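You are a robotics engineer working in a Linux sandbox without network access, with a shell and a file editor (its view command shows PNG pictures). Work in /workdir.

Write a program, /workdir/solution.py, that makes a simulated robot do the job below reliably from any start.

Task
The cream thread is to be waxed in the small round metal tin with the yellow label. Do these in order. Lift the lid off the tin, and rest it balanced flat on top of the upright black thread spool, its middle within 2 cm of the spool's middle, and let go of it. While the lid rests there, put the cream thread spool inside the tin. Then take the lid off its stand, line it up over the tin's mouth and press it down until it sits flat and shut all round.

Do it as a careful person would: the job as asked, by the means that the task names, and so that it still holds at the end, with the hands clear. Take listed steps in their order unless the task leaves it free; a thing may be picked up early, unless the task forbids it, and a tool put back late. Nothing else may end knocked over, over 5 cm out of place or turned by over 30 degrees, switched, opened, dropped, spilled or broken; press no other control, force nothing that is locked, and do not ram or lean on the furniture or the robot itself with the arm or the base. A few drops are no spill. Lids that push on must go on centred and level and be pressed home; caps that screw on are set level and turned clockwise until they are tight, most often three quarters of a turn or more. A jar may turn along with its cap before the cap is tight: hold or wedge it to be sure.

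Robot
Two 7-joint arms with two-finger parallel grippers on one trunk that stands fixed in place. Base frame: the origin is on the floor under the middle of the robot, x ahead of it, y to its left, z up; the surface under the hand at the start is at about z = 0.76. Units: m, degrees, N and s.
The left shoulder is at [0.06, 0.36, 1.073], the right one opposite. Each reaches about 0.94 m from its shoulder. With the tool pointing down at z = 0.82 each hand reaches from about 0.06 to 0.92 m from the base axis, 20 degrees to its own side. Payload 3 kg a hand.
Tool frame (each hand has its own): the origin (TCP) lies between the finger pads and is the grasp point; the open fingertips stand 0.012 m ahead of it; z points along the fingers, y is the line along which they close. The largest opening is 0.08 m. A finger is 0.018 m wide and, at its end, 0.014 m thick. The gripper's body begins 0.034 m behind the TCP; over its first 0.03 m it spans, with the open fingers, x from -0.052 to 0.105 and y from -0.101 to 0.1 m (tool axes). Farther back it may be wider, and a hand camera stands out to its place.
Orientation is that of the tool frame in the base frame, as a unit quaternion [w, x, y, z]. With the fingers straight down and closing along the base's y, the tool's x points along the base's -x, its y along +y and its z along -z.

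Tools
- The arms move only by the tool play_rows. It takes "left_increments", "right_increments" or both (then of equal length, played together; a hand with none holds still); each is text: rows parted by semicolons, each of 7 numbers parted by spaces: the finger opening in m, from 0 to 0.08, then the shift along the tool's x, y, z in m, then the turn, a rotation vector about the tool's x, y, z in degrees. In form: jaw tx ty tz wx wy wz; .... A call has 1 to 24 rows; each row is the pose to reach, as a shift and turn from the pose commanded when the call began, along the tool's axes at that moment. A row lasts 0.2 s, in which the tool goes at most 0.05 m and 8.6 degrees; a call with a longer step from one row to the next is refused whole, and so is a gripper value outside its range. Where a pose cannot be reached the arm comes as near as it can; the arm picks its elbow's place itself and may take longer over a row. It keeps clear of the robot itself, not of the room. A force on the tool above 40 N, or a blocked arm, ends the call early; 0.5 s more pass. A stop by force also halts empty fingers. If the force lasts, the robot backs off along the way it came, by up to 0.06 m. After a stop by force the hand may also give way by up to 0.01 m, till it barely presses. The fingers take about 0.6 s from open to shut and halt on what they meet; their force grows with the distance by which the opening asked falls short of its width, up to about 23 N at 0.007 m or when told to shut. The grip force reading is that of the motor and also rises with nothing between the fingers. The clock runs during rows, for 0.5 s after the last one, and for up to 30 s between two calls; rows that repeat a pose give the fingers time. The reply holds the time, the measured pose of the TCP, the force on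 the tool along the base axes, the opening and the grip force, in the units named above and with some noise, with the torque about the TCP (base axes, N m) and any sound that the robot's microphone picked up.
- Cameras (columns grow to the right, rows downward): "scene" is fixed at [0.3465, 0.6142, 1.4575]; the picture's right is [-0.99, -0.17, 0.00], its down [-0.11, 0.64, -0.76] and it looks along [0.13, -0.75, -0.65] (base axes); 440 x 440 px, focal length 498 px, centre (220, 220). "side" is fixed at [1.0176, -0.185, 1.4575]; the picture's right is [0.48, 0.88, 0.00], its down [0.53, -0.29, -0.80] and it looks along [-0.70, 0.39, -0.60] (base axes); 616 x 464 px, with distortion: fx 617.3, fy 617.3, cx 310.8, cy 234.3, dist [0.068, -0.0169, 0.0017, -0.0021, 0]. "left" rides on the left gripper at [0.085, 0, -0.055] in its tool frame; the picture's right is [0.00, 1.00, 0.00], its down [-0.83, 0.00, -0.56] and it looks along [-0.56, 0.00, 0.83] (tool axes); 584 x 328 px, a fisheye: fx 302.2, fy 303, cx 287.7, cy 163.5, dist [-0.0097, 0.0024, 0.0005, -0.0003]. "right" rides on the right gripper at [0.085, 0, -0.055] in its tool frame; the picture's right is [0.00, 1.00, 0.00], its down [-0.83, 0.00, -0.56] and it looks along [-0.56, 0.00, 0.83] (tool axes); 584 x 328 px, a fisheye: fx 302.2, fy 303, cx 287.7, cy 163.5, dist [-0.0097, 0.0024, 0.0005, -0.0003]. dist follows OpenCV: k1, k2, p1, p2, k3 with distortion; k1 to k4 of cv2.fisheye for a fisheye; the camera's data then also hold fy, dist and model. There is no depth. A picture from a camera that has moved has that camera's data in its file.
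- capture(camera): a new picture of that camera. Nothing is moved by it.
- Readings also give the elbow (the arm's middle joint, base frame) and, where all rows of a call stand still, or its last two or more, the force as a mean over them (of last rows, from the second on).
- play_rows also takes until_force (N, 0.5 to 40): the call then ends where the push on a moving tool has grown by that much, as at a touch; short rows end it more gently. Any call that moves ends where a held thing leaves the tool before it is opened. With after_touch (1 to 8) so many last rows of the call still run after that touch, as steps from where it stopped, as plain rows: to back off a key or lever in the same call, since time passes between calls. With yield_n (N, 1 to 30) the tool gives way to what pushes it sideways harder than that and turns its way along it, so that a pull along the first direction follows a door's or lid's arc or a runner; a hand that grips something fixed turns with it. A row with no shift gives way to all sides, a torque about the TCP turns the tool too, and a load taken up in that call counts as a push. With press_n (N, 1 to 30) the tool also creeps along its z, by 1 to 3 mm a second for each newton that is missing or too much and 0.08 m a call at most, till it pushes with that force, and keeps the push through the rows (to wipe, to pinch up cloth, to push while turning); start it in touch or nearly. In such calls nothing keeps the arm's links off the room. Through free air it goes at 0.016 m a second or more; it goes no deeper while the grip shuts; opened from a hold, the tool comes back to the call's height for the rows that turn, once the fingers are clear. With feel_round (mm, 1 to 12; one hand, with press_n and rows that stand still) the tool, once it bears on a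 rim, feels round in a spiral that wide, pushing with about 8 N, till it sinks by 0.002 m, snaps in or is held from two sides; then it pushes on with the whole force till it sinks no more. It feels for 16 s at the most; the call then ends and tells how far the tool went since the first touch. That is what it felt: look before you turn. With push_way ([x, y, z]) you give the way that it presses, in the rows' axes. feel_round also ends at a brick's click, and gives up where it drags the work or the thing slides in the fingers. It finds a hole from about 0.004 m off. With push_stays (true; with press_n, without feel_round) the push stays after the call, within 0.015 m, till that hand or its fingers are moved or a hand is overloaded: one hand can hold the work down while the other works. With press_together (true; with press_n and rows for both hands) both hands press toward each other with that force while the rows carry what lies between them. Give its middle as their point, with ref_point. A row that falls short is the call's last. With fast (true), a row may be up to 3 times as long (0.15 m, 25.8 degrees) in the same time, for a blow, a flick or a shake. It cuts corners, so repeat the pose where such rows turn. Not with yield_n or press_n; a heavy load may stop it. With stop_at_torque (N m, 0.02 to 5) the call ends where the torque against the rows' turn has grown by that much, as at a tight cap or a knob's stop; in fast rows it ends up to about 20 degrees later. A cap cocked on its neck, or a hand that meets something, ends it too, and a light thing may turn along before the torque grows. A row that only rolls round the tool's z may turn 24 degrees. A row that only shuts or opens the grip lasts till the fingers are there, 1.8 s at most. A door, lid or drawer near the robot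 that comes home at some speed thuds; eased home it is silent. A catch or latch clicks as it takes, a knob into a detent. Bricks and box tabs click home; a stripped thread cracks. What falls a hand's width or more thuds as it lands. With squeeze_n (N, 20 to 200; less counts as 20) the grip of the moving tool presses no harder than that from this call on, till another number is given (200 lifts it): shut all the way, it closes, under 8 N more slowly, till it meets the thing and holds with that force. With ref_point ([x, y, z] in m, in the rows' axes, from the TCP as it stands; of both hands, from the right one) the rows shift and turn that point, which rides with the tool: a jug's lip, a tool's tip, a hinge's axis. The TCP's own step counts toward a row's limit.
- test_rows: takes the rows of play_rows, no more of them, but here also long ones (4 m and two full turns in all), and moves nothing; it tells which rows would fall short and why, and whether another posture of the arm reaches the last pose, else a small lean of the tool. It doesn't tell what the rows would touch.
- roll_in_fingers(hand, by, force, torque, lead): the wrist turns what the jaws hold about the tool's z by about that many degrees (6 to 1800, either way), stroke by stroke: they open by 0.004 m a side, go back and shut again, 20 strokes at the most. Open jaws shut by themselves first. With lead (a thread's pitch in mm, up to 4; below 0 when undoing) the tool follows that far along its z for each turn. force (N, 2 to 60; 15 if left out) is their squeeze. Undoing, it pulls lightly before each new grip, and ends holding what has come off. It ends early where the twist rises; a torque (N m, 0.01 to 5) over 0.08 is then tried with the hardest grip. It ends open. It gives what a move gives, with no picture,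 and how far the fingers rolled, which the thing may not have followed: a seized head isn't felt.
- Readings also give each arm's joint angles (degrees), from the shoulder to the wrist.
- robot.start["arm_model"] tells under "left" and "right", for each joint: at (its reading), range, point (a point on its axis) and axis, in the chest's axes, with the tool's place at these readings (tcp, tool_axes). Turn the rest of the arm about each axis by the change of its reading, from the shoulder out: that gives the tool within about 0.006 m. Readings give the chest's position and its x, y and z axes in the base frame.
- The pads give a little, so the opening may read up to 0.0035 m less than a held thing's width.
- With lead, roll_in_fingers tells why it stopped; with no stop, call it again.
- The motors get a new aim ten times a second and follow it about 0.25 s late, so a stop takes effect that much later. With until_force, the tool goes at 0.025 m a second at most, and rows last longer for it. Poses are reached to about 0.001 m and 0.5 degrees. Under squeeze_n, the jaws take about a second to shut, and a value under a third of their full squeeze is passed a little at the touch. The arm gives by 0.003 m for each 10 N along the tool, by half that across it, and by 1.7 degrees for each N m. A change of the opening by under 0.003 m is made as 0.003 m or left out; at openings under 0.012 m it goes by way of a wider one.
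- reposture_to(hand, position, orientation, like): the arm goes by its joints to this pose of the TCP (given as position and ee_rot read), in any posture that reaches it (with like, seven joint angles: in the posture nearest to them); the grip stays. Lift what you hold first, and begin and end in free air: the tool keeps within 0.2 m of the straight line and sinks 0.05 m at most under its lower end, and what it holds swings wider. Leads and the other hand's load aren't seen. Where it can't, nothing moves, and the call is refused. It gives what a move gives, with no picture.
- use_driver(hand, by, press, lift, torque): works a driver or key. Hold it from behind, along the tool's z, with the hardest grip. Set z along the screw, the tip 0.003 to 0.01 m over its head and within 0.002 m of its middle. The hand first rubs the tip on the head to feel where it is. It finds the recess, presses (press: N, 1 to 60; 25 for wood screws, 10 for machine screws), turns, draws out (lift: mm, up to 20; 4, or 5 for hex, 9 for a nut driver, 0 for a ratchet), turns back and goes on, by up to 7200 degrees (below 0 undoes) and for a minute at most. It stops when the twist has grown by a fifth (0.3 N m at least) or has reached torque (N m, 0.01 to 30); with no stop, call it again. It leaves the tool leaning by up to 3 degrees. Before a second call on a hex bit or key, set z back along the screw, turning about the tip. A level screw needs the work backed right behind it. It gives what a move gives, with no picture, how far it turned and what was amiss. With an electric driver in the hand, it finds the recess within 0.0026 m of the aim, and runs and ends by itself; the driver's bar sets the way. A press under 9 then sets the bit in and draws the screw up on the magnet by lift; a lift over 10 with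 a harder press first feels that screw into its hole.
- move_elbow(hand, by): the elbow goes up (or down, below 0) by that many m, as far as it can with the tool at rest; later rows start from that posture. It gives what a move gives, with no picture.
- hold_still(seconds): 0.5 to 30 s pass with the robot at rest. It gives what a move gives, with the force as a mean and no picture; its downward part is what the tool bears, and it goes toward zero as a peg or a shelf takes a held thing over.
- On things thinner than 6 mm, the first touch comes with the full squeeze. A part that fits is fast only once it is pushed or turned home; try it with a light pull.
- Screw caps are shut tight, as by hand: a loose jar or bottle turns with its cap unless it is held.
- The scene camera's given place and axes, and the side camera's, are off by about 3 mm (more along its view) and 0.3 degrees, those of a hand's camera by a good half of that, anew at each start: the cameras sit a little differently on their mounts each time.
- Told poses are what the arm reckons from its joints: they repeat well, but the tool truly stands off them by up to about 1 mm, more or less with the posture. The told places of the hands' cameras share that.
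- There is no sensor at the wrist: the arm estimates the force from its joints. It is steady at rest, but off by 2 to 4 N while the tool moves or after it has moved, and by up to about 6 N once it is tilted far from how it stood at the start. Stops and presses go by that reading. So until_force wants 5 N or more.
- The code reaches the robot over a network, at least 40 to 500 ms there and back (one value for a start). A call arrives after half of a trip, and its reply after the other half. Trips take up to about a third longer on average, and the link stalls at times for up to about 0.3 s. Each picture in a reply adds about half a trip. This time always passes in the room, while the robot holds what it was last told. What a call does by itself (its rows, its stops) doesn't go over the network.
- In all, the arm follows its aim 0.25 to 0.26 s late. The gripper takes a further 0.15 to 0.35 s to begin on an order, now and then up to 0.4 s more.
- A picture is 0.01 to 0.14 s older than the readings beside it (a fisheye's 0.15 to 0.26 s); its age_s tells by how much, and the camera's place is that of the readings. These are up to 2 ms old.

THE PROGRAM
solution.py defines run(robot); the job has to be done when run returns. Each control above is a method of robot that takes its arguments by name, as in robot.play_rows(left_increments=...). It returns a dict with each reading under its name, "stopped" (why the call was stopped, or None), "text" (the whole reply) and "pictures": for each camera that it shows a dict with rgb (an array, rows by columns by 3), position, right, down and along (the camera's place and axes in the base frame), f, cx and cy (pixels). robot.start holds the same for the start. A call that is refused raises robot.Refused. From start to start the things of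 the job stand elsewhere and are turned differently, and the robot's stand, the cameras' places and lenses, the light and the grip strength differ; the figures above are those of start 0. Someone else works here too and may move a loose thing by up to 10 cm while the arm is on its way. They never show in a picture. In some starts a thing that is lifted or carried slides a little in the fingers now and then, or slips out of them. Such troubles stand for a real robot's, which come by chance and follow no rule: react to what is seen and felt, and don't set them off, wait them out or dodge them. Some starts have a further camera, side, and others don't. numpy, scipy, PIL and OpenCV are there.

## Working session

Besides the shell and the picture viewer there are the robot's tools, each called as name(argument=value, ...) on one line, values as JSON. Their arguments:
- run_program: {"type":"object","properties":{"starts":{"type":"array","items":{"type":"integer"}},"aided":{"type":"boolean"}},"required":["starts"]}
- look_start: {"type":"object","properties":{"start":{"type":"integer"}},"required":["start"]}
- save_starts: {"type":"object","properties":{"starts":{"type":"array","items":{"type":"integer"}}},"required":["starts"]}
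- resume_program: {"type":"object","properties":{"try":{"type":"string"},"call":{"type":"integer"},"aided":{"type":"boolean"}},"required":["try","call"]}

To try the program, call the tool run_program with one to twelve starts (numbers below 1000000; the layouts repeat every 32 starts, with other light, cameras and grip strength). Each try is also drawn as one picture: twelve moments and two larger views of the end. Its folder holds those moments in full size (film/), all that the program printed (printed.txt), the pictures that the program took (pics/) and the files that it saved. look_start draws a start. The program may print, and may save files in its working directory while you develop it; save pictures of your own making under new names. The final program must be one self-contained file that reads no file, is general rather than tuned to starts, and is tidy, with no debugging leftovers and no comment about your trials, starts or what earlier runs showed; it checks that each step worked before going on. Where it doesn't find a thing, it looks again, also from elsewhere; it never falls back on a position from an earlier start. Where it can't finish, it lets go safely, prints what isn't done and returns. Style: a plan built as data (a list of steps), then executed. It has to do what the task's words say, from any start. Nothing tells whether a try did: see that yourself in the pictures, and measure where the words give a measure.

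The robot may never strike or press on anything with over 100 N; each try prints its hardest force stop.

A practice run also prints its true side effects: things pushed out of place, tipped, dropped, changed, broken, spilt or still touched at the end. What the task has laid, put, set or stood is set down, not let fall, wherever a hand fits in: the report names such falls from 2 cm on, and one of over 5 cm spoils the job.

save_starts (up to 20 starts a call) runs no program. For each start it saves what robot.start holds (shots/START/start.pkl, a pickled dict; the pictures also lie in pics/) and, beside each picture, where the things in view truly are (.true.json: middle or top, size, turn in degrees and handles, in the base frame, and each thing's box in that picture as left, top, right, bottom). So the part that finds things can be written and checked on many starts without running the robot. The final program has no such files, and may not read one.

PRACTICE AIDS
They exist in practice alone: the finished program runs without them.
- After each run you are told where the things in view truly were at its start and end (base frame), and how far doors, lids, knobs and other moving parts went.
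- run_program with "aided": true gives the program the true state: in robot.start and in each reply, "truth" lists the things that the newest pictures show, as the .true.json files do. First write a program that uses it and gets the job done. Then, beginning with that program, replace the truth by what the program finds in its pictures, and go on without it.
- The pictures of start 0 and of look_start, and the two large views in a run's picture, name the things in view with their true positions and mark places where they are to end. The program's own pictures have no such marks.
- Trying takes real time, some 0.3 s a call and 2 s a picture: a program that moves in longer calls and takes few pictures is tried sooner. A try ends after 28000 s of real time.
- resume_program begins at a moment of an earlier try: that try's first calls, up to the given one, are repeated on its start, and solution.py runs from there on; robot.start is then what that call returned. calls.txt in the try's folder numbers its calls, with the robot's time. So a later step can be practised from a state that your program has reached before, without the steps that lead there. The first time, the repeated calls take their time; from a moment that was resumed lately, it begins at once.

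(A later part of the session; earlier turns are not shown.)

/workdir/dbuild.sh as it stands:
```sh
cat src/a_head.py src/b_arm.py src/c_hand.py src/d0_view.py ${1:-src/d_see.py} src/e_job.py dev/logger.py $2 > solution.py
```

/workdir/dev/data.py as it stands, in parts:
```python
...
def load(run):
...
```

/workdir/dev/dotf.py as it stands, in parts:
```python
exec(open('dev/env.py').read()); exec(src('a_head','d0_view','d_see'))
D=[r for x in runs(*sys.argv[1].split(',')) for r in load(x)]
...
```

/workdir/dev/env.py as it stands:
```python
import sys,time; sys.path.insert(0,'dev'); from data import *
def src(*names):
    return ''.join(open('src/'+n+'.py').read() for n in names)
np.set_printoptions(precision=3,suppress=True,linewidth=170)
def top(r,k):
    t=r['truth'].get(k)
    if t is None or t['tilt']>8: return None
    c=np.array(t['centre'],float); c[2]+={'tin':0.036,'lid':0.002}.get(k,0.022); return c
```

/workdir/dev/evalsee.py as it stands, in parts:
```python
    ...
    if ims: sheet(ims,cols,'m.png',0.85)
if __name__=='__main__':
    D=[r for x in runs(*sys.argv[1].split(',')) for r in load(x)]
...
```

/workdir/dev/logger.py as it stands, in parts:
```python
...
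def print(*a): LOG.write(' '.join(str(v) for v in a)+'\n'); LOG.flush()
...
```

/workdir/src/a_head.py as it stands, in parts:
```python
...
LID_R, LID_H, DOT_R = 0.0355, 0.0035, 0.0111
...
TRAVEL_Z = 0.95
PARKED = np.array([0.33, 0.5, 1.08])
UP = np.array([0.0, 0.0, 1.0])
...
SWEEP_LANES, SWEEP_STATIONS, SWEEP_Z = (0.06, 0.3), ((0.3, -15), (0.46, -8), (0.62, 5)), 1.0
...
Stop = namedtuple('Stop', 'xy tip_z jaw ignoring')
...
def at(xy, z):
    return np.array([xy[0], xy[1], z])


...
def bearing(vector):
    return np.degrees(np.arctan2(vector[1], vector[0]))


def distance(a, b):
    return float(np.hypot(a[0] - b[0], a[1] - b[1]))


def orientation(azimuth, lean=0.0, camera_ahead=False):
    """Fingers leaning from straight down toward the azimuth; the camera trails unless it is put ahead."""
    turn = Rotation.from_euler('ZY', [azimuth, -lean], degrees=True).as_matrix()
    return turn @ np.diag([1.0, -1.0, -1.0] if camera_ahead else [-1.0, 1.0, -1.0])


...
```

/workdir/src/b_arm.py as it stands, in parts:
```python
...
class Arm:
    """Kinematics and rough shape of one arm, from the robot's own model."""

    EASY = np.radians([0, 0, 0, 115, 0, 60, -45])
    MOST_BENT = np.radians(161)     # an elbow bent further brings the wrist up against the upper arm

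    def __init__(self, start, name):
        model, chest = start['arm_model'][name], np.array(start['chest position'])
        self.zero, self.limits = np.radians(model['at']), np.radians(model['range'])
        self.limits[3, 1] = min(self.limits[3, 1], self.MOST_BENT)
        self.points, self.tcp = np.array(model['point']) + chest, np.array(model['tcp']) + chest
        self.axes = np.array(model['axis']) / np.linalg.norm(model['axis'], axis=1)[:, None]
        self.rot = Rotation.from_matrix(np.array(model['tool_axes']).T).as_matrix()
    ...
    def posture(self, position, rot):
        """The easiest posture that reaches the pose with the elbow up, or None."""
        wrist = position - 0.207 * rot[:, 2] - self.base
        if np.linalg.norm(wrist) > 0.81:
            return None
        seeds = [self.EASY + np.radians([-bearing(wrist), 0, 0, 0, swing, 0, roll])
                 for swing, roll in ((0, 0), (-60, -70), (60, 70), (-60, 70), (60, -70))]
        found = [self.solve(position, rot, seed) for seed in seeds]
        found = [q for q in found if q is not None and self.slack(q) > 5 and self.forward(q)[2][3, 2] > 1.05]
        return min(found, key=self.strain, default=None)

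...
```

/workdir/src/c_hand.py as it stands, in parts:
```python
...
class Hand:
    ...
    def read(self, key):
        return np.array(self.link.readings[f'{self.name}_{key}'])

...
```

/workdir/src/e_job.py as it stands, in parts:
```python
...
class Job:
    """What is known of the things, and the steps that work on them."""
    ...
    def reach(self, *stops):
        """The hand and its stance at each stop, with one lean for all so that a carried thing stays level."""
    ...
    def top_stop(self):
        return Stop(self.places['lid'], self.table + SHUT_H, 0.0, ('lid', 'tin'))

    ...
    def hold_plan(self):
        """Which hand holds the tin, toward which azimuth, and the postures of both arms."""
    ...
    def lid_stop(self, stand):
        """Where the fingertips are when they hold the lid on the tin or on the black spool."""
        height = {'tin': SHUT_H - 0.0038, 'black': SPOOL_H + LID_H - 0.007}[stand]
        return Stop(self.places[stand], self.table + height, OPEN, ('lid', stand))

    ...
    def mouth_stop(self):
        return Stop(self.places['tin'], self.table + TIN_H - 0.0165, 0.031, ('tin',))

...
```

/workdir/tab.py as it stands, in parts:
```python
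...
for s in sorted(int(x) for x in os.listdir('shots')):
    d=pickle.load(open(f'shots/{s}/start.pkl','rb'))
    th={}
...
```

run_program(starts=[0,3,5,19], aided=true)

```text
start 0: the program crashed; ended at 0 s after 0 calls; force stops 0; side effects: none; picture: runs/028_start0/film.png
truly, at the start (base frame, m): small wax polish tin middle [0.462, 0.019, 0.795], turned -79.0 degrees; lid middle [0.462, 0.019, 0.833], turned -79.0 degrees; thread spool middle [0.451, 0.139, 0.781], turned 149.0 degrees; thread spool middle [0.457, -0.058, 0.781], turned -164.0 degrees; vice jaw middle [0.62, -0.318, 0.815], slid to 0.0 (shut 0.0, open 0.012); vice screw middle [0.62, -0.397, 0.812], turned to 0.0 degrees (shut 0.0, open 1440.0); sanding disc middle [0.832, -0.25, 0.835], turned to 0.0 degrees (shut 0.0, open 360.0); barred wing feather middle [0.669, 0.336, 0.764], turned -21.0 degrees; waste quill stub middle [0.586, -0.178, 0.766], turned -81.0 degrees; wooden stirring stick middle [0.695, -0.215, 0.761], turned -98.0 degrees; tin scrap dish middle [0.58, -0.17, 0.772], turned -90.0 degrees; white goose feather middle [0.68, 0.154, 0.77], turned -1.0 degrees; waste quill stub middle [0.598, -0.162, 0.766], turned -69.0 degrees; waste quill stub middle [0.562, -0.178, 0.766], turned -105.0 degrees; waste quill stub middle [0.574, -0.162, 0.766], turned -93.0 degrees; speckled pheasant feather middle [0.691, 0.347, 0.763], turned -11.0 degrees
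truly, at the end (base frame, m): small wax polish tin middle [0.462, 0.019, 0.795], turned -79.0 degrees; lid middle [0.462, 0.019, 0.833], turned -79.0 degrees; thread spool middle [0.451, 0.139, 0.781], turned 149.0 degrees; thread spool middle [0.457, -0.058, 0.781], turned -164.0 degrees; vice jaw middle [0.62, -0.318, 0.815], slid to 0.0 (shut 0.0, open 0.012); vice screw middle [0.62, -0.397, 0.812], turned to 0.0 degrees (shut 0.0, open 1440.0); sanding disc middle [0.832, -0.25, 0.835], turned to 0.0 degrees (shut 0.0, open 360.0); barred wing feather middle [0.669, 0.336, 0.764], turned -21.0 degrees; waste quill stub middle [0.586, -0.178, 0.766], turned -81.0 degrees; wooden stirring stick middle [0.695, -0.215, 0.761], turned -98.0 degrees; tin scrap dish middle [0.58, -0.17, 0.772], turned -90.0 degrees; white goose feather middle [0.68, 0.154, 0.77], turned -1.0 degrees; waste quill stub middle [0.598, -0.162, 0.766], turned -69.0 degrees; waste quill stub middle [0.562, -0.178, 0.766], turned -105.0 degrees; waste quill stub middle [0.574, -0.162, 0.766], turned -93.0 degrees; speckled pheasant feather middle [0.691, 0.347, 0.763], turned -11.0 degrees
truly, parts that move: vice jaw slides from 0 (shut) to 12 (open) mm: 0 at the start, 0 to 0 on the way, 0 at the end; vice screw turns from 0 (shut) to 1440 (open) degrees: 0 at the start, 0 to 0 on the way, 0 at the end; sanding disc turns from 0 (shut) to 360 (open) degrees: 0 at the start, 0 to 0 on the way, 0 at the end
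AttributeError: 'NoneType' object has no attribute 'degrees'

The above exception was the direct cause of the following exception:

Traceback (most recent call last):
  File "solution.py", line 1012, in run
    step.action(job)
    ~~~~~~~~~~~^^^^^
  File "solution.py", line 740, in gauge_tin
    self.search('lid', 'tin', 'black', 'cream')
    ~~~~~~~~~~~^^^^^^^^^^^^^^^^^^^^^^^^^^^^^^^^
  File "solution.py", line 612, in search
    missing = self.look_for(*names)
  File "solution.py", line 1063, in g
    r=f(self,*a,**k); print('   ',name,show(self,a,r)); return r
  File "solution.py", line 607, in look_for
    self.take_turn(hand).travel(position, rot, q, jaw=0.0)
    ~~~~~~~~~~~~~~^^^^^^
  File "solution.py", line 706, in take_turn
    other.park()
    ~~~~~~~~~~^^
  File "solution.py", line 309, in park
    self.swing(position, rot, self.arm.posture(position, rot))
    ~~~~~~~~~~^^^^^^^^^^^^^^^^^^^^^^^^^^^^^^^^^^^^^^^^^^^^^^^^
  File "solution.py", line 300, in swing
    orientation=quaternion.tolist(), like=np.degrees(q).tolist())['stopped']
                                          ~~~~~~~~~~^^^
TypeError: loop of ufunc does not support argument 0 of type NoneType which has no callable degrees method

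start 3: the program crashed; ended at 0 s after 0 calls; force stops 0; side effects: none; picture: runs/028_start3/film.png
truly, at the start (base frame, m): small wax polish tin middle [0.373, -0.031, 0.795], turned 86.0 degrees; lid middle [0.373, -0.031, 0.833], turned 86.0 degrees; thread spool middle [0.489, 0.133, 0.781], turned -133.0 degrees; thread spool middle [0.468, -0.15, 0.781], turned 6.0 degrees; barred wing feather middle [0.669, 0.286, 0.764], turned -21.0 degrees; speckled pheasant feather middle [0.691, 0.297, 0.763], turned -11.0 degrees; tan downy feather middle [0.696, 0.312, 0.764], turned -12.0 degrees; grey goose feather middle [0.727, 0.311, 0.762], turned 39.0 degrees; white goose feather middle [0.68, 0.104, 0.77], turned -1.0 degrees; small pointed feather middle [0.758, 0.279, 0.761], turned -127.0 degrees; small mottled feather middle [0.74, 0.302, 0.76], turned 26.0 degrees; grey down feather middle [0.747, 0.322, 0.764], turned -51.0 degrees; small rust feather middle [0.759, 0.299, 0.76], turned -41.0 degrees; vice jaw middle [0.62, -0.368, 0.815], slid to 0.0 (shut 0.0, open 0.012); short quill rail middle [0.707, 0.38, 0.762], turned -92.0 degrees; barred tail feather middle [0.684, 0.063, 0.77], turned 0.0 degrees
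truly, at the end (base frame, m): small wax polish tin middle [0.373, -0.031, 0.795], turned 86.0 degrees; lid middle [0.373, -0.031, 0.833], turned 86.0 degrees; thread spool middle [0.489, 0.133, 0.781], turned -133.0 degrees; thread spool middle [0.468, -0.15, 0.781], turned 6.0 degrees; barred wing feather middle [0.669, 0.286, 0.764], turned -21.0 degrees; speckled pheasant feather middle [0.691, 0.297, 0.763], turned -11.0 degrees; tan downy feather middle [0.696, 0.312, 0.764], turned -12.0 degrees; grey goose feather middle [0.727, 0.311, 0.762], turned 39.0 degrees; white goose feather middle [0.68, 0.104, 0.77], turned -1.0 degrees; small pointed feather middle [0.758, 0.279, 0.761], turned -127.0 degrees; small mottled feather middle [0.74, 0.302, 0.76], turned 26.0 degrees; grey down feather middle [0.747, 0.322, 0.764], turned -51.0 degrees; small rust feather middle [0.759, 0.299, 0.76], turned -41.0 degrees; vice jaw middle [0.62, -0.368, 0.815], slid to 0.0 (shut 0.0, open 0.012); short quill rail middle [0.707, 0.38, 0.762], turned -92.0 degrees; barred tail feather middle [0.684, 0.063, 0.77], turned 0.0 degrees
truly, parts that move: vice jaw slides from 0 (shut) to 12 (open) mm: 0 at the start, 0 to 0 on the way, 0 at the end
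AttributeError: 'NoneType' object has no attribute 'degrees'

The above exception was the direct cause of the following exception:

Traceback (most recent call last):
  File "solution.py", line 1012, in run
    step.action(job)
    ~~~~~~~~~~~^^^^^
  File "solution.py", line 740, in gauge_tin
    self.search('lid', 'tin', 'black', 'cream')
    ~~~~~~~~~~~^^^^^^^^^^^^^^^^^^^^^^^^^^^^^^^^
  File "solution.py", line 612, in search
    missing = self.look_for(*names)
  File "solution.py", line 1063, in g
    r=f(self,*a,**k); print('   ',name,show(self,a,r)); return r
  File "solution.py", line 607, in look_for
    self.take_turn(hand).travel(position, rot, q, jaw=0.0)
    ~~~~~~~~~~~~~~^^^^^^
  File "solution.py", line 706, in take_turn
    other.park()
    ~~~~~~~~~~^^
  File "solution.py", line 309, in park
    self.swing(position, rot, self.arm.posture(position, rot))
    ~~~~~~~~~~^^^^^^^^^^^^^^^^^^^^^^^^^^^^^^^^^^^^^^^^^^^^^^^^
  File "solution.py", line 300, in swing
    orientation=quaternion.tolist(), like=np.degrees(q).tolist())['stopped']
                                          ~~~~~~~~~~^^^
TypeError: loop of ufunc does not support argument 0 of type NoneType which has no callable degrees method

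start 5: the program crashed; ended at 0 s after 0 calls; force stops 0; side effects: none; picture: runs/028_start5/film.png
truly, at the start (base frame, m): small wax polish tin middle [0.419, -0.105, 0.795], turned -47.0 degrees; lid middle [0.419, -0.105, 0.833], turned -47.0 degrees; thread spool middle [0.368, 0.053, 0.781], turned -98.0 degrees; thread spool middle [0.409, -0.239, 0.781], turned -76.0 degrees; vice jaw middle [0.57, -0.418, 0.815], slid to 0.0 (shut 0.0, open 0.012); barred wing feather middle [0.619, 0.236, 0.764], turned -21.0 degrees; white goose feather middle [0.63, 0.054, 0.77], turned -1.0 degrees; vice screw middle [0.57, -0.497, 0.812], turned to 0.0 degrees (shut 0.0, open 1440.0); speckled pheasant feather middle [0.641, 0.247, 0.763], turned -11.0 degrees; waste quill stub middle [0.512, -0.278, 0.766], turned -105.0 degrees; tan downy feather middle [0.645, 0.262, 0.764], turned -12.0 degrees; tin scrap dish middle [0.53, -0.27, 0.772], turned -90.0 degrees; waste quill stub middle [0.536, -0.278, 0.766], turned -81.0 degrees; waste quill stub middle [0.524, -0.262, 0.766], turned -93.0 degrees; grey goose feather middle [0.677, 0.261, 0.762], turned 39.0 degrees; barred tail feather middle [0.634, 0.013, 0.77], turned 0.0 degrees
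truly, at the end (base frame, m): small wax polish tin middle [0.419, -0.105, 0.795], turned -47.0 degrees; lid middle [0.419, -0.105, 0.833], turned -47.0 degrees; thread spool middle [0.368, 0.053, 0.781], turned -98.0 degrees; thread spool middle [0.409, -0.239, 0.781], turned -76.0 degrees; vice jaw middle [0.57, -0.418, 0.815], slid to 0.0 (shut 0.0, open 0.012); barred wing feather middle [0.619, 0.236, 0.764], turned -21.0 degrees; white goose feather middle [0.63, 0.054, 0.77], turned -1.0 degrees; vice screw middle [0.57, -0.497, 0.812], turned to 0.0 degrees (shut 0.0, open 1440.0); speckled pheasant feather middle [0.641, 0.247, 0.763], turned -11.0 degrees; waste quill stub middle [0.512, -0.278, 0.766], turned -105.0 degrees; tan downy feather middle [0.645, 0.262, 0.764], turned -12.0 degrees; tin scrap dish middle [0.53, -0.27, 0.772], turned -90.0 degrees; waste quill stub middle [0.536, -0.278, 0.766], turned -81.0 degrees; waste quill stub middle [0.524, -0.262, 0.766], turned -93.0 degrees; grey goose feather middle [0.677, 0.261, 0.762], turned 39.0 degrees; barred tail feather middle [0.634, 0.013, 0.77], turned 0.0 degrees
truly, parts that move: vice jaw slides from 0 (shut) to 12 (open) mm: 0 at the start, 0 to 0 on the way, 0 at the end; vice screw turns from 0 (shut) to 1440 (open) degrees: 0 at the start, 0 to 0 on the way, 0 at the end
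AttributeError: 'NoneType' object has no attribute 'degrees'

The above exception was the direct cause of the following exception:

Traceback (most recent call last):
  File "solution.py", line 1012, in run
    step.action(job)
    ~~~~~~~~~~~^^^^^
  File "solution.py", line 740, in gauge_tin
    self.search('lid', 'tin', 'black', 'cream')
    ~~~~~~~~~~~^^^^^^^^^^^^^^^^^^^^^^^^^^^^^^^^
  File "solution.py", line 612, in search
    missing = self.look_for(*names)
  File "solution.py", line 1063, in g
    r=f(self,*a,**k); print('   ',name,show(self,a,r)); return r
  File "solution.py", line 607, in look_for
    self.take_turn(hand).travel(position, rot, q, jaw=0.0)
    ~~~~~~~~~~~~~~^^^^^^
  File "solution.py", line 706, in take_turn
    other.park()
    ~~~~~~~~~~^^
  File "solution.py", line 309, in park
    self.swing(position, rot, self.arm.posture(position, rot))
    ~~~~~~~~~~^^^^^^^^^^^^^^^^^^^^^^^^^^^^^^^^^^^^^^^^^^^^^^^^
  File "solution.py", line 300, in swing
    orientation=quaternion.tolist(), like=np.degrees(q).tolist())['stopped']
                                          ~~~~~~~~~~^^^
TypeError: loop of ufunc does not support argument 0 of type NoneType which has no callable degrees method

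start 19: the program crashed; ended at 0 s after 0 calls; force stops 0; side effects: none; picture: runs/028_start19/film.png
truly, at the start (base frame, m): small wax polish tin middle [0.704, -0.08, 0.795], turned 155.0 degrees; lid middle [0.704, -0.08, 0.833], turned 155.0 degrees; thread spool middle [0.847, 0.085, 0.781], turned 163.0 degrees; thread spool middle [0.823, -0.131, 0.781], turned -143.0 degrees; thread spool middle [0.79, 0.25, 0.781], turned -90.0 degrees
truly, at the end (base frame, m): small wax polish tin middle [0.704, -0.08, 0.795], turned 155.0 degrees; lid middle [0.704, -0.08, 0.833], turned 155.0 degrees; thread spool middle [0.847, 0.085, 0.781], turned 163.0 degrees; thread spool middle [0.823, -0.131, 0.781], turned -143.0 degrees; thread spool middle [0.79, 0.25, 0.781], turned -90.0 degrees
AttributeError: 'NoneType' object has no attribute 'degrees'

The above exception was the direct cause of the following exception:

Traceback (most recent call last):
  File "solution.py", line 1012, in run
    step.action(job)
    ~~~~~~~~~~~^^^^^
  File "solution.py", line 740, in gauge_tin
    self.search('lid', 'tin', 'black', 'cream')
    ~~~~~~~~~~~^^^^^^^^^^^^^^^^^^^^^^^^^^^^^^^^
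  File "solution.py", line 612, in search
    missing = self.look_for(*names)
  File "solution.py", line 1063, in g
    r=f(self,*a,**k); print('   ',name,show(self,a,r)); return r
  File "solution.py", line 607, in look_for
    self.take_turn(hand).travel(position, rot, q, jaw=0.0)
    ~~~~~~~~~~~~~~^^^^^^
  File "solution.py", line 706, in take_turn
    other.park()
    ~~~~~~~~~~^^
  File "solution.py", line 309, in park
    self.swing(position, rot, self.arm.posture(position, rot))
    ~~~~~~~~~~^^^^^^^^^^^^^^^^^^^^^^^^^^^^^^^^^^^^^^^^^^^^^^^^
  File "solution.py", line 300, in swing
    orientation=quaternion.tolist(), like=np.degrees(q).tolist())['stopped']
                                          ~~~~~~~~~~^^^
TypeError: loop of ufunc does not support argument 0 of type NoneType which has no callable degrees method
```

```bash
cd /workdir && cat > dev/plantest.py <<'E'
exec(open('dev/env.py').read()); exec(src('a_head','b_arm','c_hand','d0_view','d_see','e_job'))
import pickle
if len(sys.argv)>1: Arm.MOST_BENT=np.radians(float(sys.argv[1]))
class R: pass
def azl(R): return (round(bearing(-R[:,0])),round(np.degrees(np.arccos(min(1,-R[2,2])))))
def layout(s):
    r=R(); r.start=pickle.load(open(f'shots/{s}/start.pkl','rb')); job=Job(r); sp=[]
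    for f in sorted(glob.glob(f'shots/{s}/**/*.true.json',recursive=True)):
        t=json.load(open(f)); t=t if isinstance(t,list) else t['things']
        for x in t:
            c=np.array(x['centre'])
            if x['name']=='lid': job.places['lid']=at(c,.8354); job.places['tin']=at(c,.831)
            if x['name']=='thread spool':
                if x['yaw']==-90: job.places['brown']=at(c,.803)
                elif all(distance(c,p)>.01 for p in sp): sp.append(at(c,.803))
    sp.sort(key=lambda p:-p[1]); job.places['black'],job.places['cream']=sp
    return job
if __name__=='__main__':
  job=layout(0)
  for h in job.hands:
    print(h.name,np.degrees(h.arm.limits[3]),'park',[(p,None if q is None else np.degrees(q).round()) for p in (PARKED,[.38,.5,1.08],[.4,.52,1.08]) for q in [h.arm.posture(np.array(p)*[1,h.side,1],orientation(0))]])
    for lane in SWEEP_LANES:
        for x,lean in SWEEP_STATIONS:
            q=h.arm.posture(np.array([x,h.side*lane,SWEEP_Z]),orientation(0,lean)); print(lane,x,None if q is None else np.degrees(q).round())
  for s in range(20):
    job=layout(s); out=[]; t=time.time()
    def f(*stops):
        try: h,st=job.reach(*stops); out.append(h.name[0]+str([azl(x.rot) for x in st]).replace(' ','')+'%.0f/%.0f'%(max(x.cost for x in st),max(np.degrees(x.q[3]) for x in st))); h.mount=0
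        except Setback: out.append('NONE')
    f(job.top_stop())
    try: hs,az,qs=job.hold_plan(); out.append('hold %s %d %.0f %.0f'%(hs[0].name[0],az,np.degrees(qs[0][3]),np.degrees(qs[1][3])))
    except Setback: out.append('NOHOLD')
    f(job.lid_stop('tin'),job.lid_stop('black')); job.places['lid']=job.places['black']+LID_H*UP
    f(Stop(job.places['cream'],.794,.052,('cream',)),job.mouth_stop()); del job.places['cream']
    f(job.lid_stop('black'),job.lid_stop('tin'))
    print(s,job.places['tin'][:2],*out,'%.1fs'%(time.time()-t))
E
OMP_NUM_THREADS=1 python dev/plantest.py
```

```text
left [  6. 161.] park [(array([0.33, 0.5 , 1.08]), None), ([0.38, 0.5, 1.08], array([-24., -36.,   0., 152.,   0.,  65., -24.])), ([0.4, 0.52, 1.08], array([-25., -31.,  -0., 148.,  -0.,  63., -25.]))]
0.06 0.3 [ 21. -19.  25. 146.  21.  63.  33.]
0.06 0.46 [ 35.   0.   1. 128.   5.  58.  32.]
0.06 0.62 [ 30.  17.  -1. 108.  -3.  51.  30.]
0.3 0.3 None
0.3 0.46 [  6. -15.   2. 145.   2.  58.   7.]
0.3 0.62 [  6.   5.   0. 125.  -1.  45.   7.]
right [  6. 161.] park [(array([0.33, 0.5 , 1.08]), None), ([0.38, 0.5, 1.08], array([-29., -37.,   5., 152.,   3.,  65., -26.])), ([0.4, 0.52, 1.08], array([-29., -31.,   3., 148.,   2.,  63., -27.]))]
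0.06 0.3 [-32. -57.  69. 142.  55.  91.   4.]
0.06 0.46 [  3.   0.  32. 128.   5.  58.  32.]
0.06 0.62 [  7.  18.  23. 108. -12.  51.  36.]
0.3 0.3 None
0.3 0.46 [  5. -15.   3. 145.   2.  58.   7.]
0.3 0.62 [  2.   5.   4. 125.  -1.  45.   7.]
0 [0.462 0.019] l[(0,0)]4/132 hold l 0 138 97 l[(0,0),(0,0)]14/147 l[(-90,0),(0,0)]11/131 l[(0,0),(0,0)]14/147 1.0s
1 [ 0.38  -0.211] l[(0,0)]6/103 hold l 0 107 137 l[(0,0),(0,0)]15/147 l[(15,0),(0,0)]7/112 l[(0,0),(0,0)]15/147 2.5s
2 [ 0.277 -0.112] l[(0,0)]6/134 hold r 105 145 138 l[(0,0),(0,0)]17/149 l[(0,0),(0,0)]7/133 l[(0,0),(0,0)]16/149 3.7s
3 [ 0.373 -0.031] l[(0,0)]6/137 hold l 15 133 117 l[(0,0),(0,0)]7/140 l[(0,0),(0,0)]6/137 l[(0,0),(0,0)]7/140 1.2s
4 [0.44 0.01] l[(0,0)]4/134 hold r 75 138 135 l[(0,0),(0,0)]4/134 l[(0,0),(0,0)]6/134 l[(0,0),(0,0)]5/134 1.4s
5 [ 0.419 -0.105] l[(0,0)]5/119 hold l -15 128 126 l[(0,0),(0,0)]18/149 l[(30,0),(0,0)]11/119 l[(0,0),(0,0)]18/149 1.5s
6 [0.412 0.071] r[(0,0)]6/125 hold l 0 150 100 r[(0,0),(0,0)]8/125 l[(0,0),(0,0)]14/146 r[(0,0),(0,0)]12/121 2.1s
7 [ 0.437 -0.074] l[(0,0)]5/122 hold l -15 131 120 r[(0,0),(0,0)]11/142 l[(0,0),(0,0)]7/122 r[(0,0),(0,0)]11/142 2.2s
8 [ 0.36  -0.011] l[(0,0)]11/142 hold l 15 137 117 r[(0,0),(0,0)]13/139 l[(0,0),(0,0)]11/142 r[(0,0),(0,0)]14/145 1.5s
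9 [0.428 0.003] l[(0,0)]5/135 hold l 0 139 107 r[(0,0),(0,0)]7/133 l[(0,0),(0,0)]6/135 r[(0,0),(0,0)]11/129 2.0s
10 [ 0.309 -0.057] l[(0,0)]10/140 hold l -30 148 145 r[(0,0),(0,0)]24/150 l[(0,0),(0,0)]10/140 r[(0,0),(0,0)]25/152 2.4s
11 [ 0.367 -0.051] l[(0,0)]5/135 hold l 0 136 125 l[(0,0),(0,0)]19/151 l[(-45,0),(0,0)]8/135 l[(0,0),(0,0)]18/151 1.8s
12 [0.292 0.008] r[(0,0)]17/143 hold l 30 136 120 r[(0,0),(0,0)]17/143 r[(0,0),(0,0)]19/149 r[(0,0),(0,0)]19/150 1.5s
13 [ 0.315 -0.095] l[(0,0)]6/133 hold l 15 125 135 l[(0,14),(90,14)]36/151 l[(0,0),(0,0)]6/133 l[(90,0),(60,0)]34/151 3.5s
14 [ 0.438 -0.073] l[(0,0)]5/122 hold l -15 131 119 r[(0,0),(0,0)]11/142 l[(0,0),(0,0)]6/122 r[(0,0),(0,0)]11/142 1.4s
15 [ 0.659 -0.178] r[(0,0)]3/110 hold r 75 114 69 l[(0,14),(0,14)]6/87 r[(0,14),(0,14)]5/119 l[(0,14),(0,14)]6/87 3.0s
16 [ 0.553 -0.175] r[(0,0)]4/132 hold r 75 134 98 r[(0,0),(0,0)]7/132 r[(0,0),(0,0)]5/132 r[(0,0),(0,0)]7/132 1.1s
17 [ 0.359 -0.148] l[(0,0)]6/119 hold l -30 129 144 r[(-75,14),(0,14)]34/152 l[(0,0),(0,0)]6/119 r[(0,14),(-90,14)]37/151 5.2s
18 [ 0.421 -0.071] l[(0,0)]5/125 hold l 15 123 113 l[(0,0),(0,0)]19/151 l[(-30,0),(0,0)]15/139 l[(0,0),(0,0)]19/151 1.1s
19 [ 0.704 -0.08 ] r[(0,0)]4/90 hold r 75 101 73 l[(0,14),(0,14)]17/75 r[(-60,0),(0,0)]26/89 l[(0,14),(0,14)]17/75 1.5s
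```

```bash
cd /workdir && python - <<'E'
import pickle
st=pickle.load(open('shots/0/start.pkl','rb'))
for h in('left','right'): print(st['arm_model'][h]['axis'], st['arm_model'][h]['range'])
E
sed -i 's/np.radians(\[-bearing(wrist), 0, 0, 0, swing, 0, roll\])/np.radians([self.axes[0, 2] * bearing(wrist), 0, 0, 0, swing, 0, roll])/' src/b_arm.py
sed -i 's/PARKED = np.array(\[0.33, 0.5, 1.08\])/PARKED = np.array([0.38, 0.54, 1.08])/' src/a_head.py
OMP_NUM_THREADS=1 python dev/plantest.py | cut -c1-170
```

```text
[[0.0, 0.0, -1.0], [0.1118, 0.9937, 0.0], [-0.0809, 0.0091, -0.9967], [0.1972, 0.9803, -0.0071], [-0.8346, 0.1716, 0.5234], [0.2015, 0.9795, 0.0001], [0.0002, -0.0001, 1.0]] [[-164.0, 164.0], [-99.0, 99.0], [-164.0, 164.0], [6.0, 174.0], [-164.0, 164.0], [-33.0, 179.0], [-209.0, 119.0]]
[[0.0, 0.0, 1.0], [-0.0837, 0.9965, 0.0], [0.1069, 0.009, 0.9942], [-0.1606, 0.987, 0.0084], [0.8469, 0.1421, -0.5123], [-0.1655, 0.9862, 0.0], [0.0001, 0.0, -1.0]] [[-164.0, 164.0], [-99.0, 99.0], [-164.0, 164.0], [6.0, 174.0], [-164.0, 164.0], [-33.0, 179.0], [-209.0, 119.0]]
left [  6. 161.] park [(array([0.38, 0.54, 1.08]), array([-29., -33.,  -0., 149.,  -0.,  64., -29.])), ([0.38, 0.5, 1.08], array([-24., -36.,   0., 152.,   0.,  65., -24.
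0.06 0.3 [ 21. -19.  25. 146.  21.  63.  33.]
0.06 0.46 [ 35.   0.   1. 128.   5.  58.  32.]
0.06 0.62 [ 30.  17.  -1. 108.  -3.  51.  30.]
0.3 0.3 None
0.3 0.46 [  6. -15.   2. 145.   2.  58.   7.]
0.3 0.62 [  6.   5.   0. 125.  -1.  45.   7.]
right [  6. 161.] park [(array([0.38, 0.54, 1.08]), array([-29., -33.,  -0., 149.,  -0.,  64., -29.])), ([0.38, 0.5, 1.08], array([-24., -36.,   0., 152.,   0.,  65., -24
0.06 0.3 [ 21. -19.  25. 146.  21.  63.  33.]
0.06 0.46 [ 35.   0.   1. 128.   5.  58.  32.]
0.06 0.62 [ 30.  17.  -1. 108.  -3.  51.  30.]
0.3 0.3 None
0.3 0.46 [  6. -15.   2. 145.   2.  58.   7.]
0.3 0.62 [  6.   5.   0. 125.  -1.  45.   7.]
0 [0.462 0.019] l[(0,0)]4/132 hold r 0 133 102 r[(0,0),(0,0)]6/127 l[(-90,0),(0,0)]11/131 r[(0,0),(0,0)]6/127 0.9s
1 [ 0.38  -0.211] l[(0,0)]6/103 hold l 0 107 136 l[(0,0),(0,0)]15/147 l[(15,0),(0,0)]7/112 l[(0,0),(0,0)]15/147 2.5s
2 [ 0.277 -0.112] l[(0,0)]6/134 hold r 105 145 138 l[(0,0),(0,0)]17/149 l[(0,0),(0,0)]7/133 l[(0,0),(0,0)]16/149 3.6s
3 [ 0.373 -0.031] l[(0,0)]6/137 hold r -30 136 103 l[(0,0),(0,0)]7/140 l[(0,0),(0,0)]6/137 l[(0,0),(0,0)]7/140 1.1s
4 [0.44 0.01] l[(0,0)]4/134 hold r 0 137 106 l[(0,0),(0,0)]4/134 l[(0,0),(0,0)]6/134 l[(0,0),(0,0)]5/134 1.3s
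5 [ 0.419 -0.105] l[(0,0)]5/119 hold l -15 128 125 l[(0,0),(0,0)]18/149 l[(30,0),(0,0)]11/119 l[(0,0),(0,0)]18/149 1.4s
6 [0.412 0.071] r[(0,0)]5/126 hold r -15 124 115 r[(0,0),(0,0)]7/126 l[(0,0),(0,0)]14/146 r[(0,0),(0,0)]7/126 2.0s
7 [ 0.437 -0.074] l[(0,0)]5/122 hold l -15 131 119 r[(0,0),(0,0)]11/143 l[(0,0),(0,0)]7/122 r[(0,0),(0,0)]11/143 2.1s
8 [ 0.36  -0.011] l[(0,0)]11/142 hold r -30 133 109 r[(0,0),(0,0)]14/145 l[(0,0),(0,0)]11/142 r[(0,0),(0,0)]14/145 1.4s
9 [0.428 0.003] l[(0,0)]5/135 hold r -15 133 102 r[(0,0),(0,0)]6/134 l[(0,0),(0,0)]6/135 r[(0,0),(0,0)]6/134 2.0s
10 [ 0.309 -0.057] l[(0,0)]10/140 hold r -30 143 109 r[(-105,14),(-75,14)]28/149 l[(0,0),(0,0)]10/140 r[(0,14),(-75,14)]35/149 4.1s
11 [ 0.367 -0.051] l[(0,0)]5/135 hold l 0 136 124 l[(0,0),(0,0)]19/151 l[(-45,0),(0,0)]8/135 l[(0,0),(0,0)]18/151 1.8s
12 [0.292 0.008] r[(0,0)]19/150 hold r 105 140 151 r[(0,0),(0,0)]19/150 r[(0,0),(0,0)]19/150 r[(0,0),(0,0)]19/150 1.3s
13 [ 0.315 -0.095] l[(0,0)]6/133 hold l 15 125 135 l[(0,14),(90,14)]36/151 l[(0,0),(0,0)]6/133 l[(90,0),(60,0)]34/151 4.5s
14 [ 0.438 -0.073] l[(0,0)]5/122 hold l -15 131 119 r[(0,0),(0,0)]10/142 l[(0,0),(0,0)]6/122 r[(0,0),(0,0)]10/142 1.3s
15 [ 0.659 -0.178] r[(0,0)]3/110 hold r 75 114 69 l[(0,14),(0,14)]6/87 r[(0,14),(0,14)]5/119 l[(0,14),(0,14)]6/87 2.9s
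16 [ 0.553 -0.175] r[(0,0)]3/132 hold r 75 134 98 r[(0,0),(0,0)]6/132 r[(0,0),(0,0)]5/132 r[(0,0),(0,0)]6/132 1.1s
17 [ 0.359 -0.148] l[(0,0)]6/119 hold l -30 129 144 r[(30,25),(60,25)]29/151 l[(0,0),(0,0)]6/119 r[(0,25),(-75,25)]38/153 5.7s
18 [ 0.421 -0.071] l[(0,0)]5/125 hold l 15 123 113 l[(0,0),(0,0)]19/151 l[(-30,0),(0,0)]15/139 l[(0,0),(0,0)]19/151 1.0s
19 [ 0.704 -0.08 ] r[(0,0)]4/90 hold r 75 101 73 l[(0,14),(0,14)]17/75 r[(-60,0),(0,0)]26/89 l[(0,14),(0,14)]17/75 1.4s
```

```bash
cd /workdir && python - <<'E'
s=open('src/b_arm.py').read()
s=s.replace('''        seeds = [self.EASY + np.radians([self.axes[0, 2] * bearing(wrist), 0, 0, 0, swing, 0, roll])
                 for swing, roll in ((0, 0), (-60, -70), (60, 70), (-60, 70), (60, -70))]
''','''        turn = self.axes[0, 2] * bearing(wrist)
        seeds = [self.EASY + np.radians([turn - elbow, -abs(elbow) / 2, elbow, 0, swing, 0, roll])
                 for elbow, swing, roll in self.STARTS]
''')
s=s.replace('''    MOST_BENT =''','''    STARTS = ((0, 0, 0), (0, -60, -70), (0, 60, 70), (0, -60, 70), (0, 60, -70), (60, 40, 0), (-60, -40, 0))
    MOST_BENT =''')
open('src/b_arm.py','w').write(s)
E
OMP_NUM_THREADS=1 python dev/plantest.py | cut -c1-170 | tail -27
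```

```text
right [  6. 161.] park [(array([0.38, 0.54, 1.08]), array([-29., -33.,  -0., 149.,  -0.,  64., -29.])), ([0.38, 0.5, 1.08], array([-24., -36.,   0., 152.,   0.,  65., -24
0.06 0.3 [-25. -43.  66. 143.  47.  80.  11.]
0.06 0.46 [ 35.   0.   1. 128.   5.  58.  32.]
0.06 0.62 [ 30.  17.  -1. 108.  -3.  51.  30.]
0.3 0.3 None
0.3 0.46 [  6. -15.   2. 145.   2.  58.   7.]
0.3 0.62 [  6.   5.   0. 125.  -1.  45.   7.]
0 [0.462 0.019] l[(0,0)]4/132 hold r 0 133 103 r[(0,0),(0,0)]6/127 l[(-90,0),(0,0)]11/131 r[(0,0),(0,0)]6/127 1.2s
1 [ 0.38  -0.211] l[(0,0)]6/103 hold l 0 107 136 l[(0,0),(0,0)]15/147 l[(15,0),(0,0)]7/112 l[(0,0),(0,0)]15/141 3.2s
2 [ 0.277 -0.112] l[(0,0)]6/134 hold r 105 145 138 l[(0,0),(0,0)]17/149 l[(0,0),(0,0)]7/133 l[(0,0),(0,0)]16/149 4.8s
3 [ 0.373 -0.031] l[(0,0)]6/137 hold l 15 133 117 l[(0,0),(0,0)]7/140 l[(0,0),(0,0)]6/137 l[(0,0),(0,0)]7/140 1.4s
4 [0.44 0.01] l[(0,0)]4/134 hold r 0 137 106 l[(0,0),(0,0)]4/134 l[(0,0),(0,0)]6/134 l[(0,0),(0,0)]5/134 1.7s
5 [ 0.419 -0.105] l[(0,0)]5/119 hold l -15 128 125 l[(0,0),(0,0)]18/149 l[(30,0),(0,0)]11/119 l[(0,0),(0,0)]17/143 1.8s
6 [0.412 0.071] r[(0,0)]5/126 hold r -15 124 115 r[(0,0),(0,0)]7/126 l[(0,0),(0,0)]14/146 r[(0,0),(0,0)]7/126 2.5s
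7 [ 0.437 -0.074] l[(0,0)]5/122 hold l -15 131 119 r[(0,0),(0,0)]11/143 l[(0,0),(0,0)]7/122 r[(0,0),(0,0)]11/143 2.5s
8 [ 0.36  -0.011] l[(0,0)]11/142 hold l 15 137 117 r[(0,0),(0,0)]14/140 l[(0,0),(0,0)]11/142 r[(0,0),(0,0)]14/145 1.7s
9 [0.428 0.003] l[(0,0)]5/135 hold r -15 133 102 r[(0,0),(0,0)]6/134 l[(0,0),(0,0)]6/135 r[(0,0),(0,0)]6/134 2.5s
10 [ 0.309 -0.057] l[(0,0)]10/140 hold r -30 143 109 r[(0,0),(0,0)]25/152 l[(0,0),(0,0)]10/140 r[(0,14),(-75,14)]35/149 3.3s
11 [ 0.367 -0.051] l[(0,0)]5/135 hold l 15 130 121 l[(0,0),(0,0)]19/151 l[(-45,0),(0,0)]8/135 l[(0,0),(0,0)]18/151 2.2s
12 [0.292 0.008] r[(0,0)]18/144 hold l 30 136 120 r[(0,0),(0,0)]18/144 r[(0,0),(0,0)]19/150 r[(0,0),(0,0)]19/150 1.8s
13 [ 0.315 -0.095] l[(0,0)]6/133 hold l 15 125 135 l[(0,14),(90,14)]36/151 l[(0,0),(0,0)]6/133 l[(0,0),(0,0)]25/151 4.8s
14 [ 0.438 -0.073] l[(0,0)]5/122 hold l -15 131 119 r[(0,0),(0,0)]10/142 l[(0,0),(0,0)]6/122 r[(0,0),(0,0)]10/142 1.7s
15 [ 0.659 -0.178] r[(0,0)]3/110 hold r 75 114 69 l[(0,14),(0,14)]6/87 r[(0,14),(0,14)]5/119 l[(0,14),(0,14)]6/87 4.2s
16 [ 0.553 -0.175] r[(0,0)]3/132 hold r 75 134 98 r[(0,0),(0,0)]6/132 r[(0,0),(0,0)]5/132 r[(0,0),(0,0)]6/132 1.4s
17 [ 0.359 -0.148] l[(0,0)]6/119 hold l -30 129 144 r[(-75,14),(0,14)]34/153 l[(0,0),(0,0)]6/119 r[(0,25),(-75,25)]38/153 6.7s
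18 [ 0.421 -0.071] l[(0,0)]5/125 hold l 0 129 117 l[(0,0),(0,0)]19/151 l[(-30,0),(0,0)]15/139 r[(0,0),(0,0)]13/145 1.3s
19 [ 0.704 -0.08 ] r[(0,0)]4/90 hold r 75 101 73 l[(0,14),(0,14)]17/75 r[(-60,0),(0,0)]26/89 l[(0,14),(0,14)]17/75 1.7s
```

```bash
cd /workdir && sh dbuild.sh
```

```text
(no output)
```

run_program(starts=[3,17], aided=true)

```text
start 3: the program ran to its end; ended at 227 s after 192 calls; force stops 0; side effects: none; picture: runs/029_start3/film.png
truly, at the start (base frame, m): small wax polish tin middle [0.373, -0.031, 0.795], turned 86.0 degrees; lid middle [0.373, -0.031, 0.833], turned 86.0 degrees; thread spool middle [0.489, 0.133, 0.781], turned -133.0 degrees; thread spool middle [0.468, -0.15, 0.781], turned 6.0 degrees; barred wing feather middle [0.669, 0.286, 0.764], turned -21.0 degrees; speckled pheasant feather middle [0.691, 0.297, 0.763], turned -11.0 degrees; tan downy feather middle [0.696, 0.312, 0.764], turned -12.0 degrees; grey goose feather middle [0.727, 0.311, 0.762], turned 39.0 degrees; white goose feather middle [0.68, 0.104, 0.77], turned -1.0 degrees; small pointed feather middle [0.758, 0.279, 0.761], turned -127.0 degrees; small mottled feather middle [0.74, 0.302, 0.76], turned 26.0 degrees; grey down feather middle [0.747, 0.322, 0.764], turned -51.0 degrees; small rust feather middle [0.759, 0.299, 0.76], turned -41.0 degrees; vice jaw middle [0.62, -0.368, 0.815], slid to 0.0 (shut 0.0, open 0.012); short quill rail middle [0.707, 0.38, 0.762], turned -92.0 degrees; barred tail feather middle [0.684, 0.063, 0.77], turned 0.0 degrees
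truly, at the end (base frame, m): small wax polish tin middle [0.373, -0.031, 0.795], turned 86.0 degrees; lid middle [0.373, -0.031, 0.833], turned 91.0 degrees; thread spool middle [0.489, 0.133, 0.781], turned -133.0 degrees; thread spool middle [0.372, -0.031, 0.785], turned 6.0 degrees; vice screw middle [0.62, -0.447, 0.812], turned to 0.0 degrees (shut 0.0, open 1440.0); thread spool middle [0.39, 0.3, 0.781], turned -90.0 degrees; vice jaw middle [0.62, -0.368, 0.815], slid to 0.0 (shut 0.0, open 0.012); dark grey feather middle [0.583, 0.39, 0.763], turned 65.0 degrees; thick quill rail middle [0.631, 0.435, 0.762], turned -112.0 degrees; pencil middle [0.625, 0.675, 0.764], turned 3.0 degrees; small spotted feather middle [0.66, 0.425, 0.763], turned 6.0 degrees
truly, parts that move: vice jaw slides from 0 (shut) to 12 (open) mm: 0 at the start, 0 to 0 on the way, 0 at the end; vice screw turns from 0 (shut) to 1440 (open) degrees: 0 at the start, 0 to 0 on the way, 0 at the end

start 17: the program ran to its end; ended at 303 s after 205 calls; force stops 0; side effects: none; picture: runs/029_start17/film.png
truly, at the start (base frame, m): small wax polish tin middle [0.359, -0.148, 0.795], turned 110.0 degrees; lid middle [0.359, -0.148, 0.833], turned 110.0 degrees; thread spool middle [0.361, 0.202, 0.781], turned 154.0 degrees; thread spool middle [0.455, -0.147, 0.781], turned -92.0 degrees; vice screw middle [0.57, -0.447, 0.812], turned to 0.0 degrees (shut 0.0, open 1440.0); vice jaw middle [0.57, -0.368, 0.815], slid to 0.0 (shut 0.0, open 0.012); white soaking dish middle [0.545, -0.08, 0.78], turned -90.0 degrees; long feather tray middle [0.63, 0.065, 0.77], turned -90.0 degrees; barred tail feather middle [0.634, 0.063, 0.77], turned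 0.0 degrees; black-tipped feather middle [0.638, 0.024, 0.769], turned 1.0 degrees; white goose feather middle [0.63, 0.104, 0.77], turned -1.0 degrees; thread spool middle [0.34, 0.3, 0.781], turned -90.0 degrees; waste quill stub middle [0.524, -0.212, 0.766], turned -93.0 degrees; art brush middle [0.67, -0.03, 0.765], turned -2.0 degrees; tin scrap dish middle [0.53, -0.22, 0.772], turned -90.0 degrees; waste quill stub middle [0.512, -0.228, 0.766], turned -105.0 degrees
truly, at the end (base frame, m): small wax polish tin middle [0.359, -0.148, 0.795], turned 110.0 degrees; lid middle [0.359, -0.148, 0.833], turned 110.0 degrees; thread spool middle [0.361, 0.202, 0.781], turned 154.0 degrees; thread spool middle [0.358, -0.148, 0.785], turned -91.0 degrees; vice screw middle [0.57, -0.447, 0.812], turned to 0.0 degrees (shut 0.0, open 1440.0); vice jaw middle [0.57, -0.368, 0.815], slid to 0.0 (shut 0.0, open 0.012); dark grey feather middle [0.532, 0.39, 0.763], turned 65.0 degrees; thread spool middle [0.34, 0.3, 0.781], turned -90.0 degrees; thick quill rail middle [0.581, 0.435, 0.762], turned -112.0 degrees; small spotted feather middle [0.61, 0.425, 0.763], turned 6.0 degrees; pointed clear quill tube middle [0.64, 0.468, 0.762], turned -92.0 degrees; straight long quill middle [0.63, 0.402, 0.763], turned 2.0 degrees; curved long quill middle [0.65, 0.441, 0.762], turned -4.0 degrees; plywood gluing jig middle [0.545, 0.785, 0.765], turned -90.0 degrees
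truly, parts that move: vice screw turns from 0 (shut) to 1440 (open) degrees: 0 at the start, 0 to 0 on the way, 0 at the end; vice jaw slides from 0 (shut) to 12 (open) mm: 0 at the start, 0 to 0 on the way, 0 at the end; lamp shade turns from 0 (shut) to 50 (open) degrees: -0 at the start, -0 to -0 on the way, -0 at the end
```

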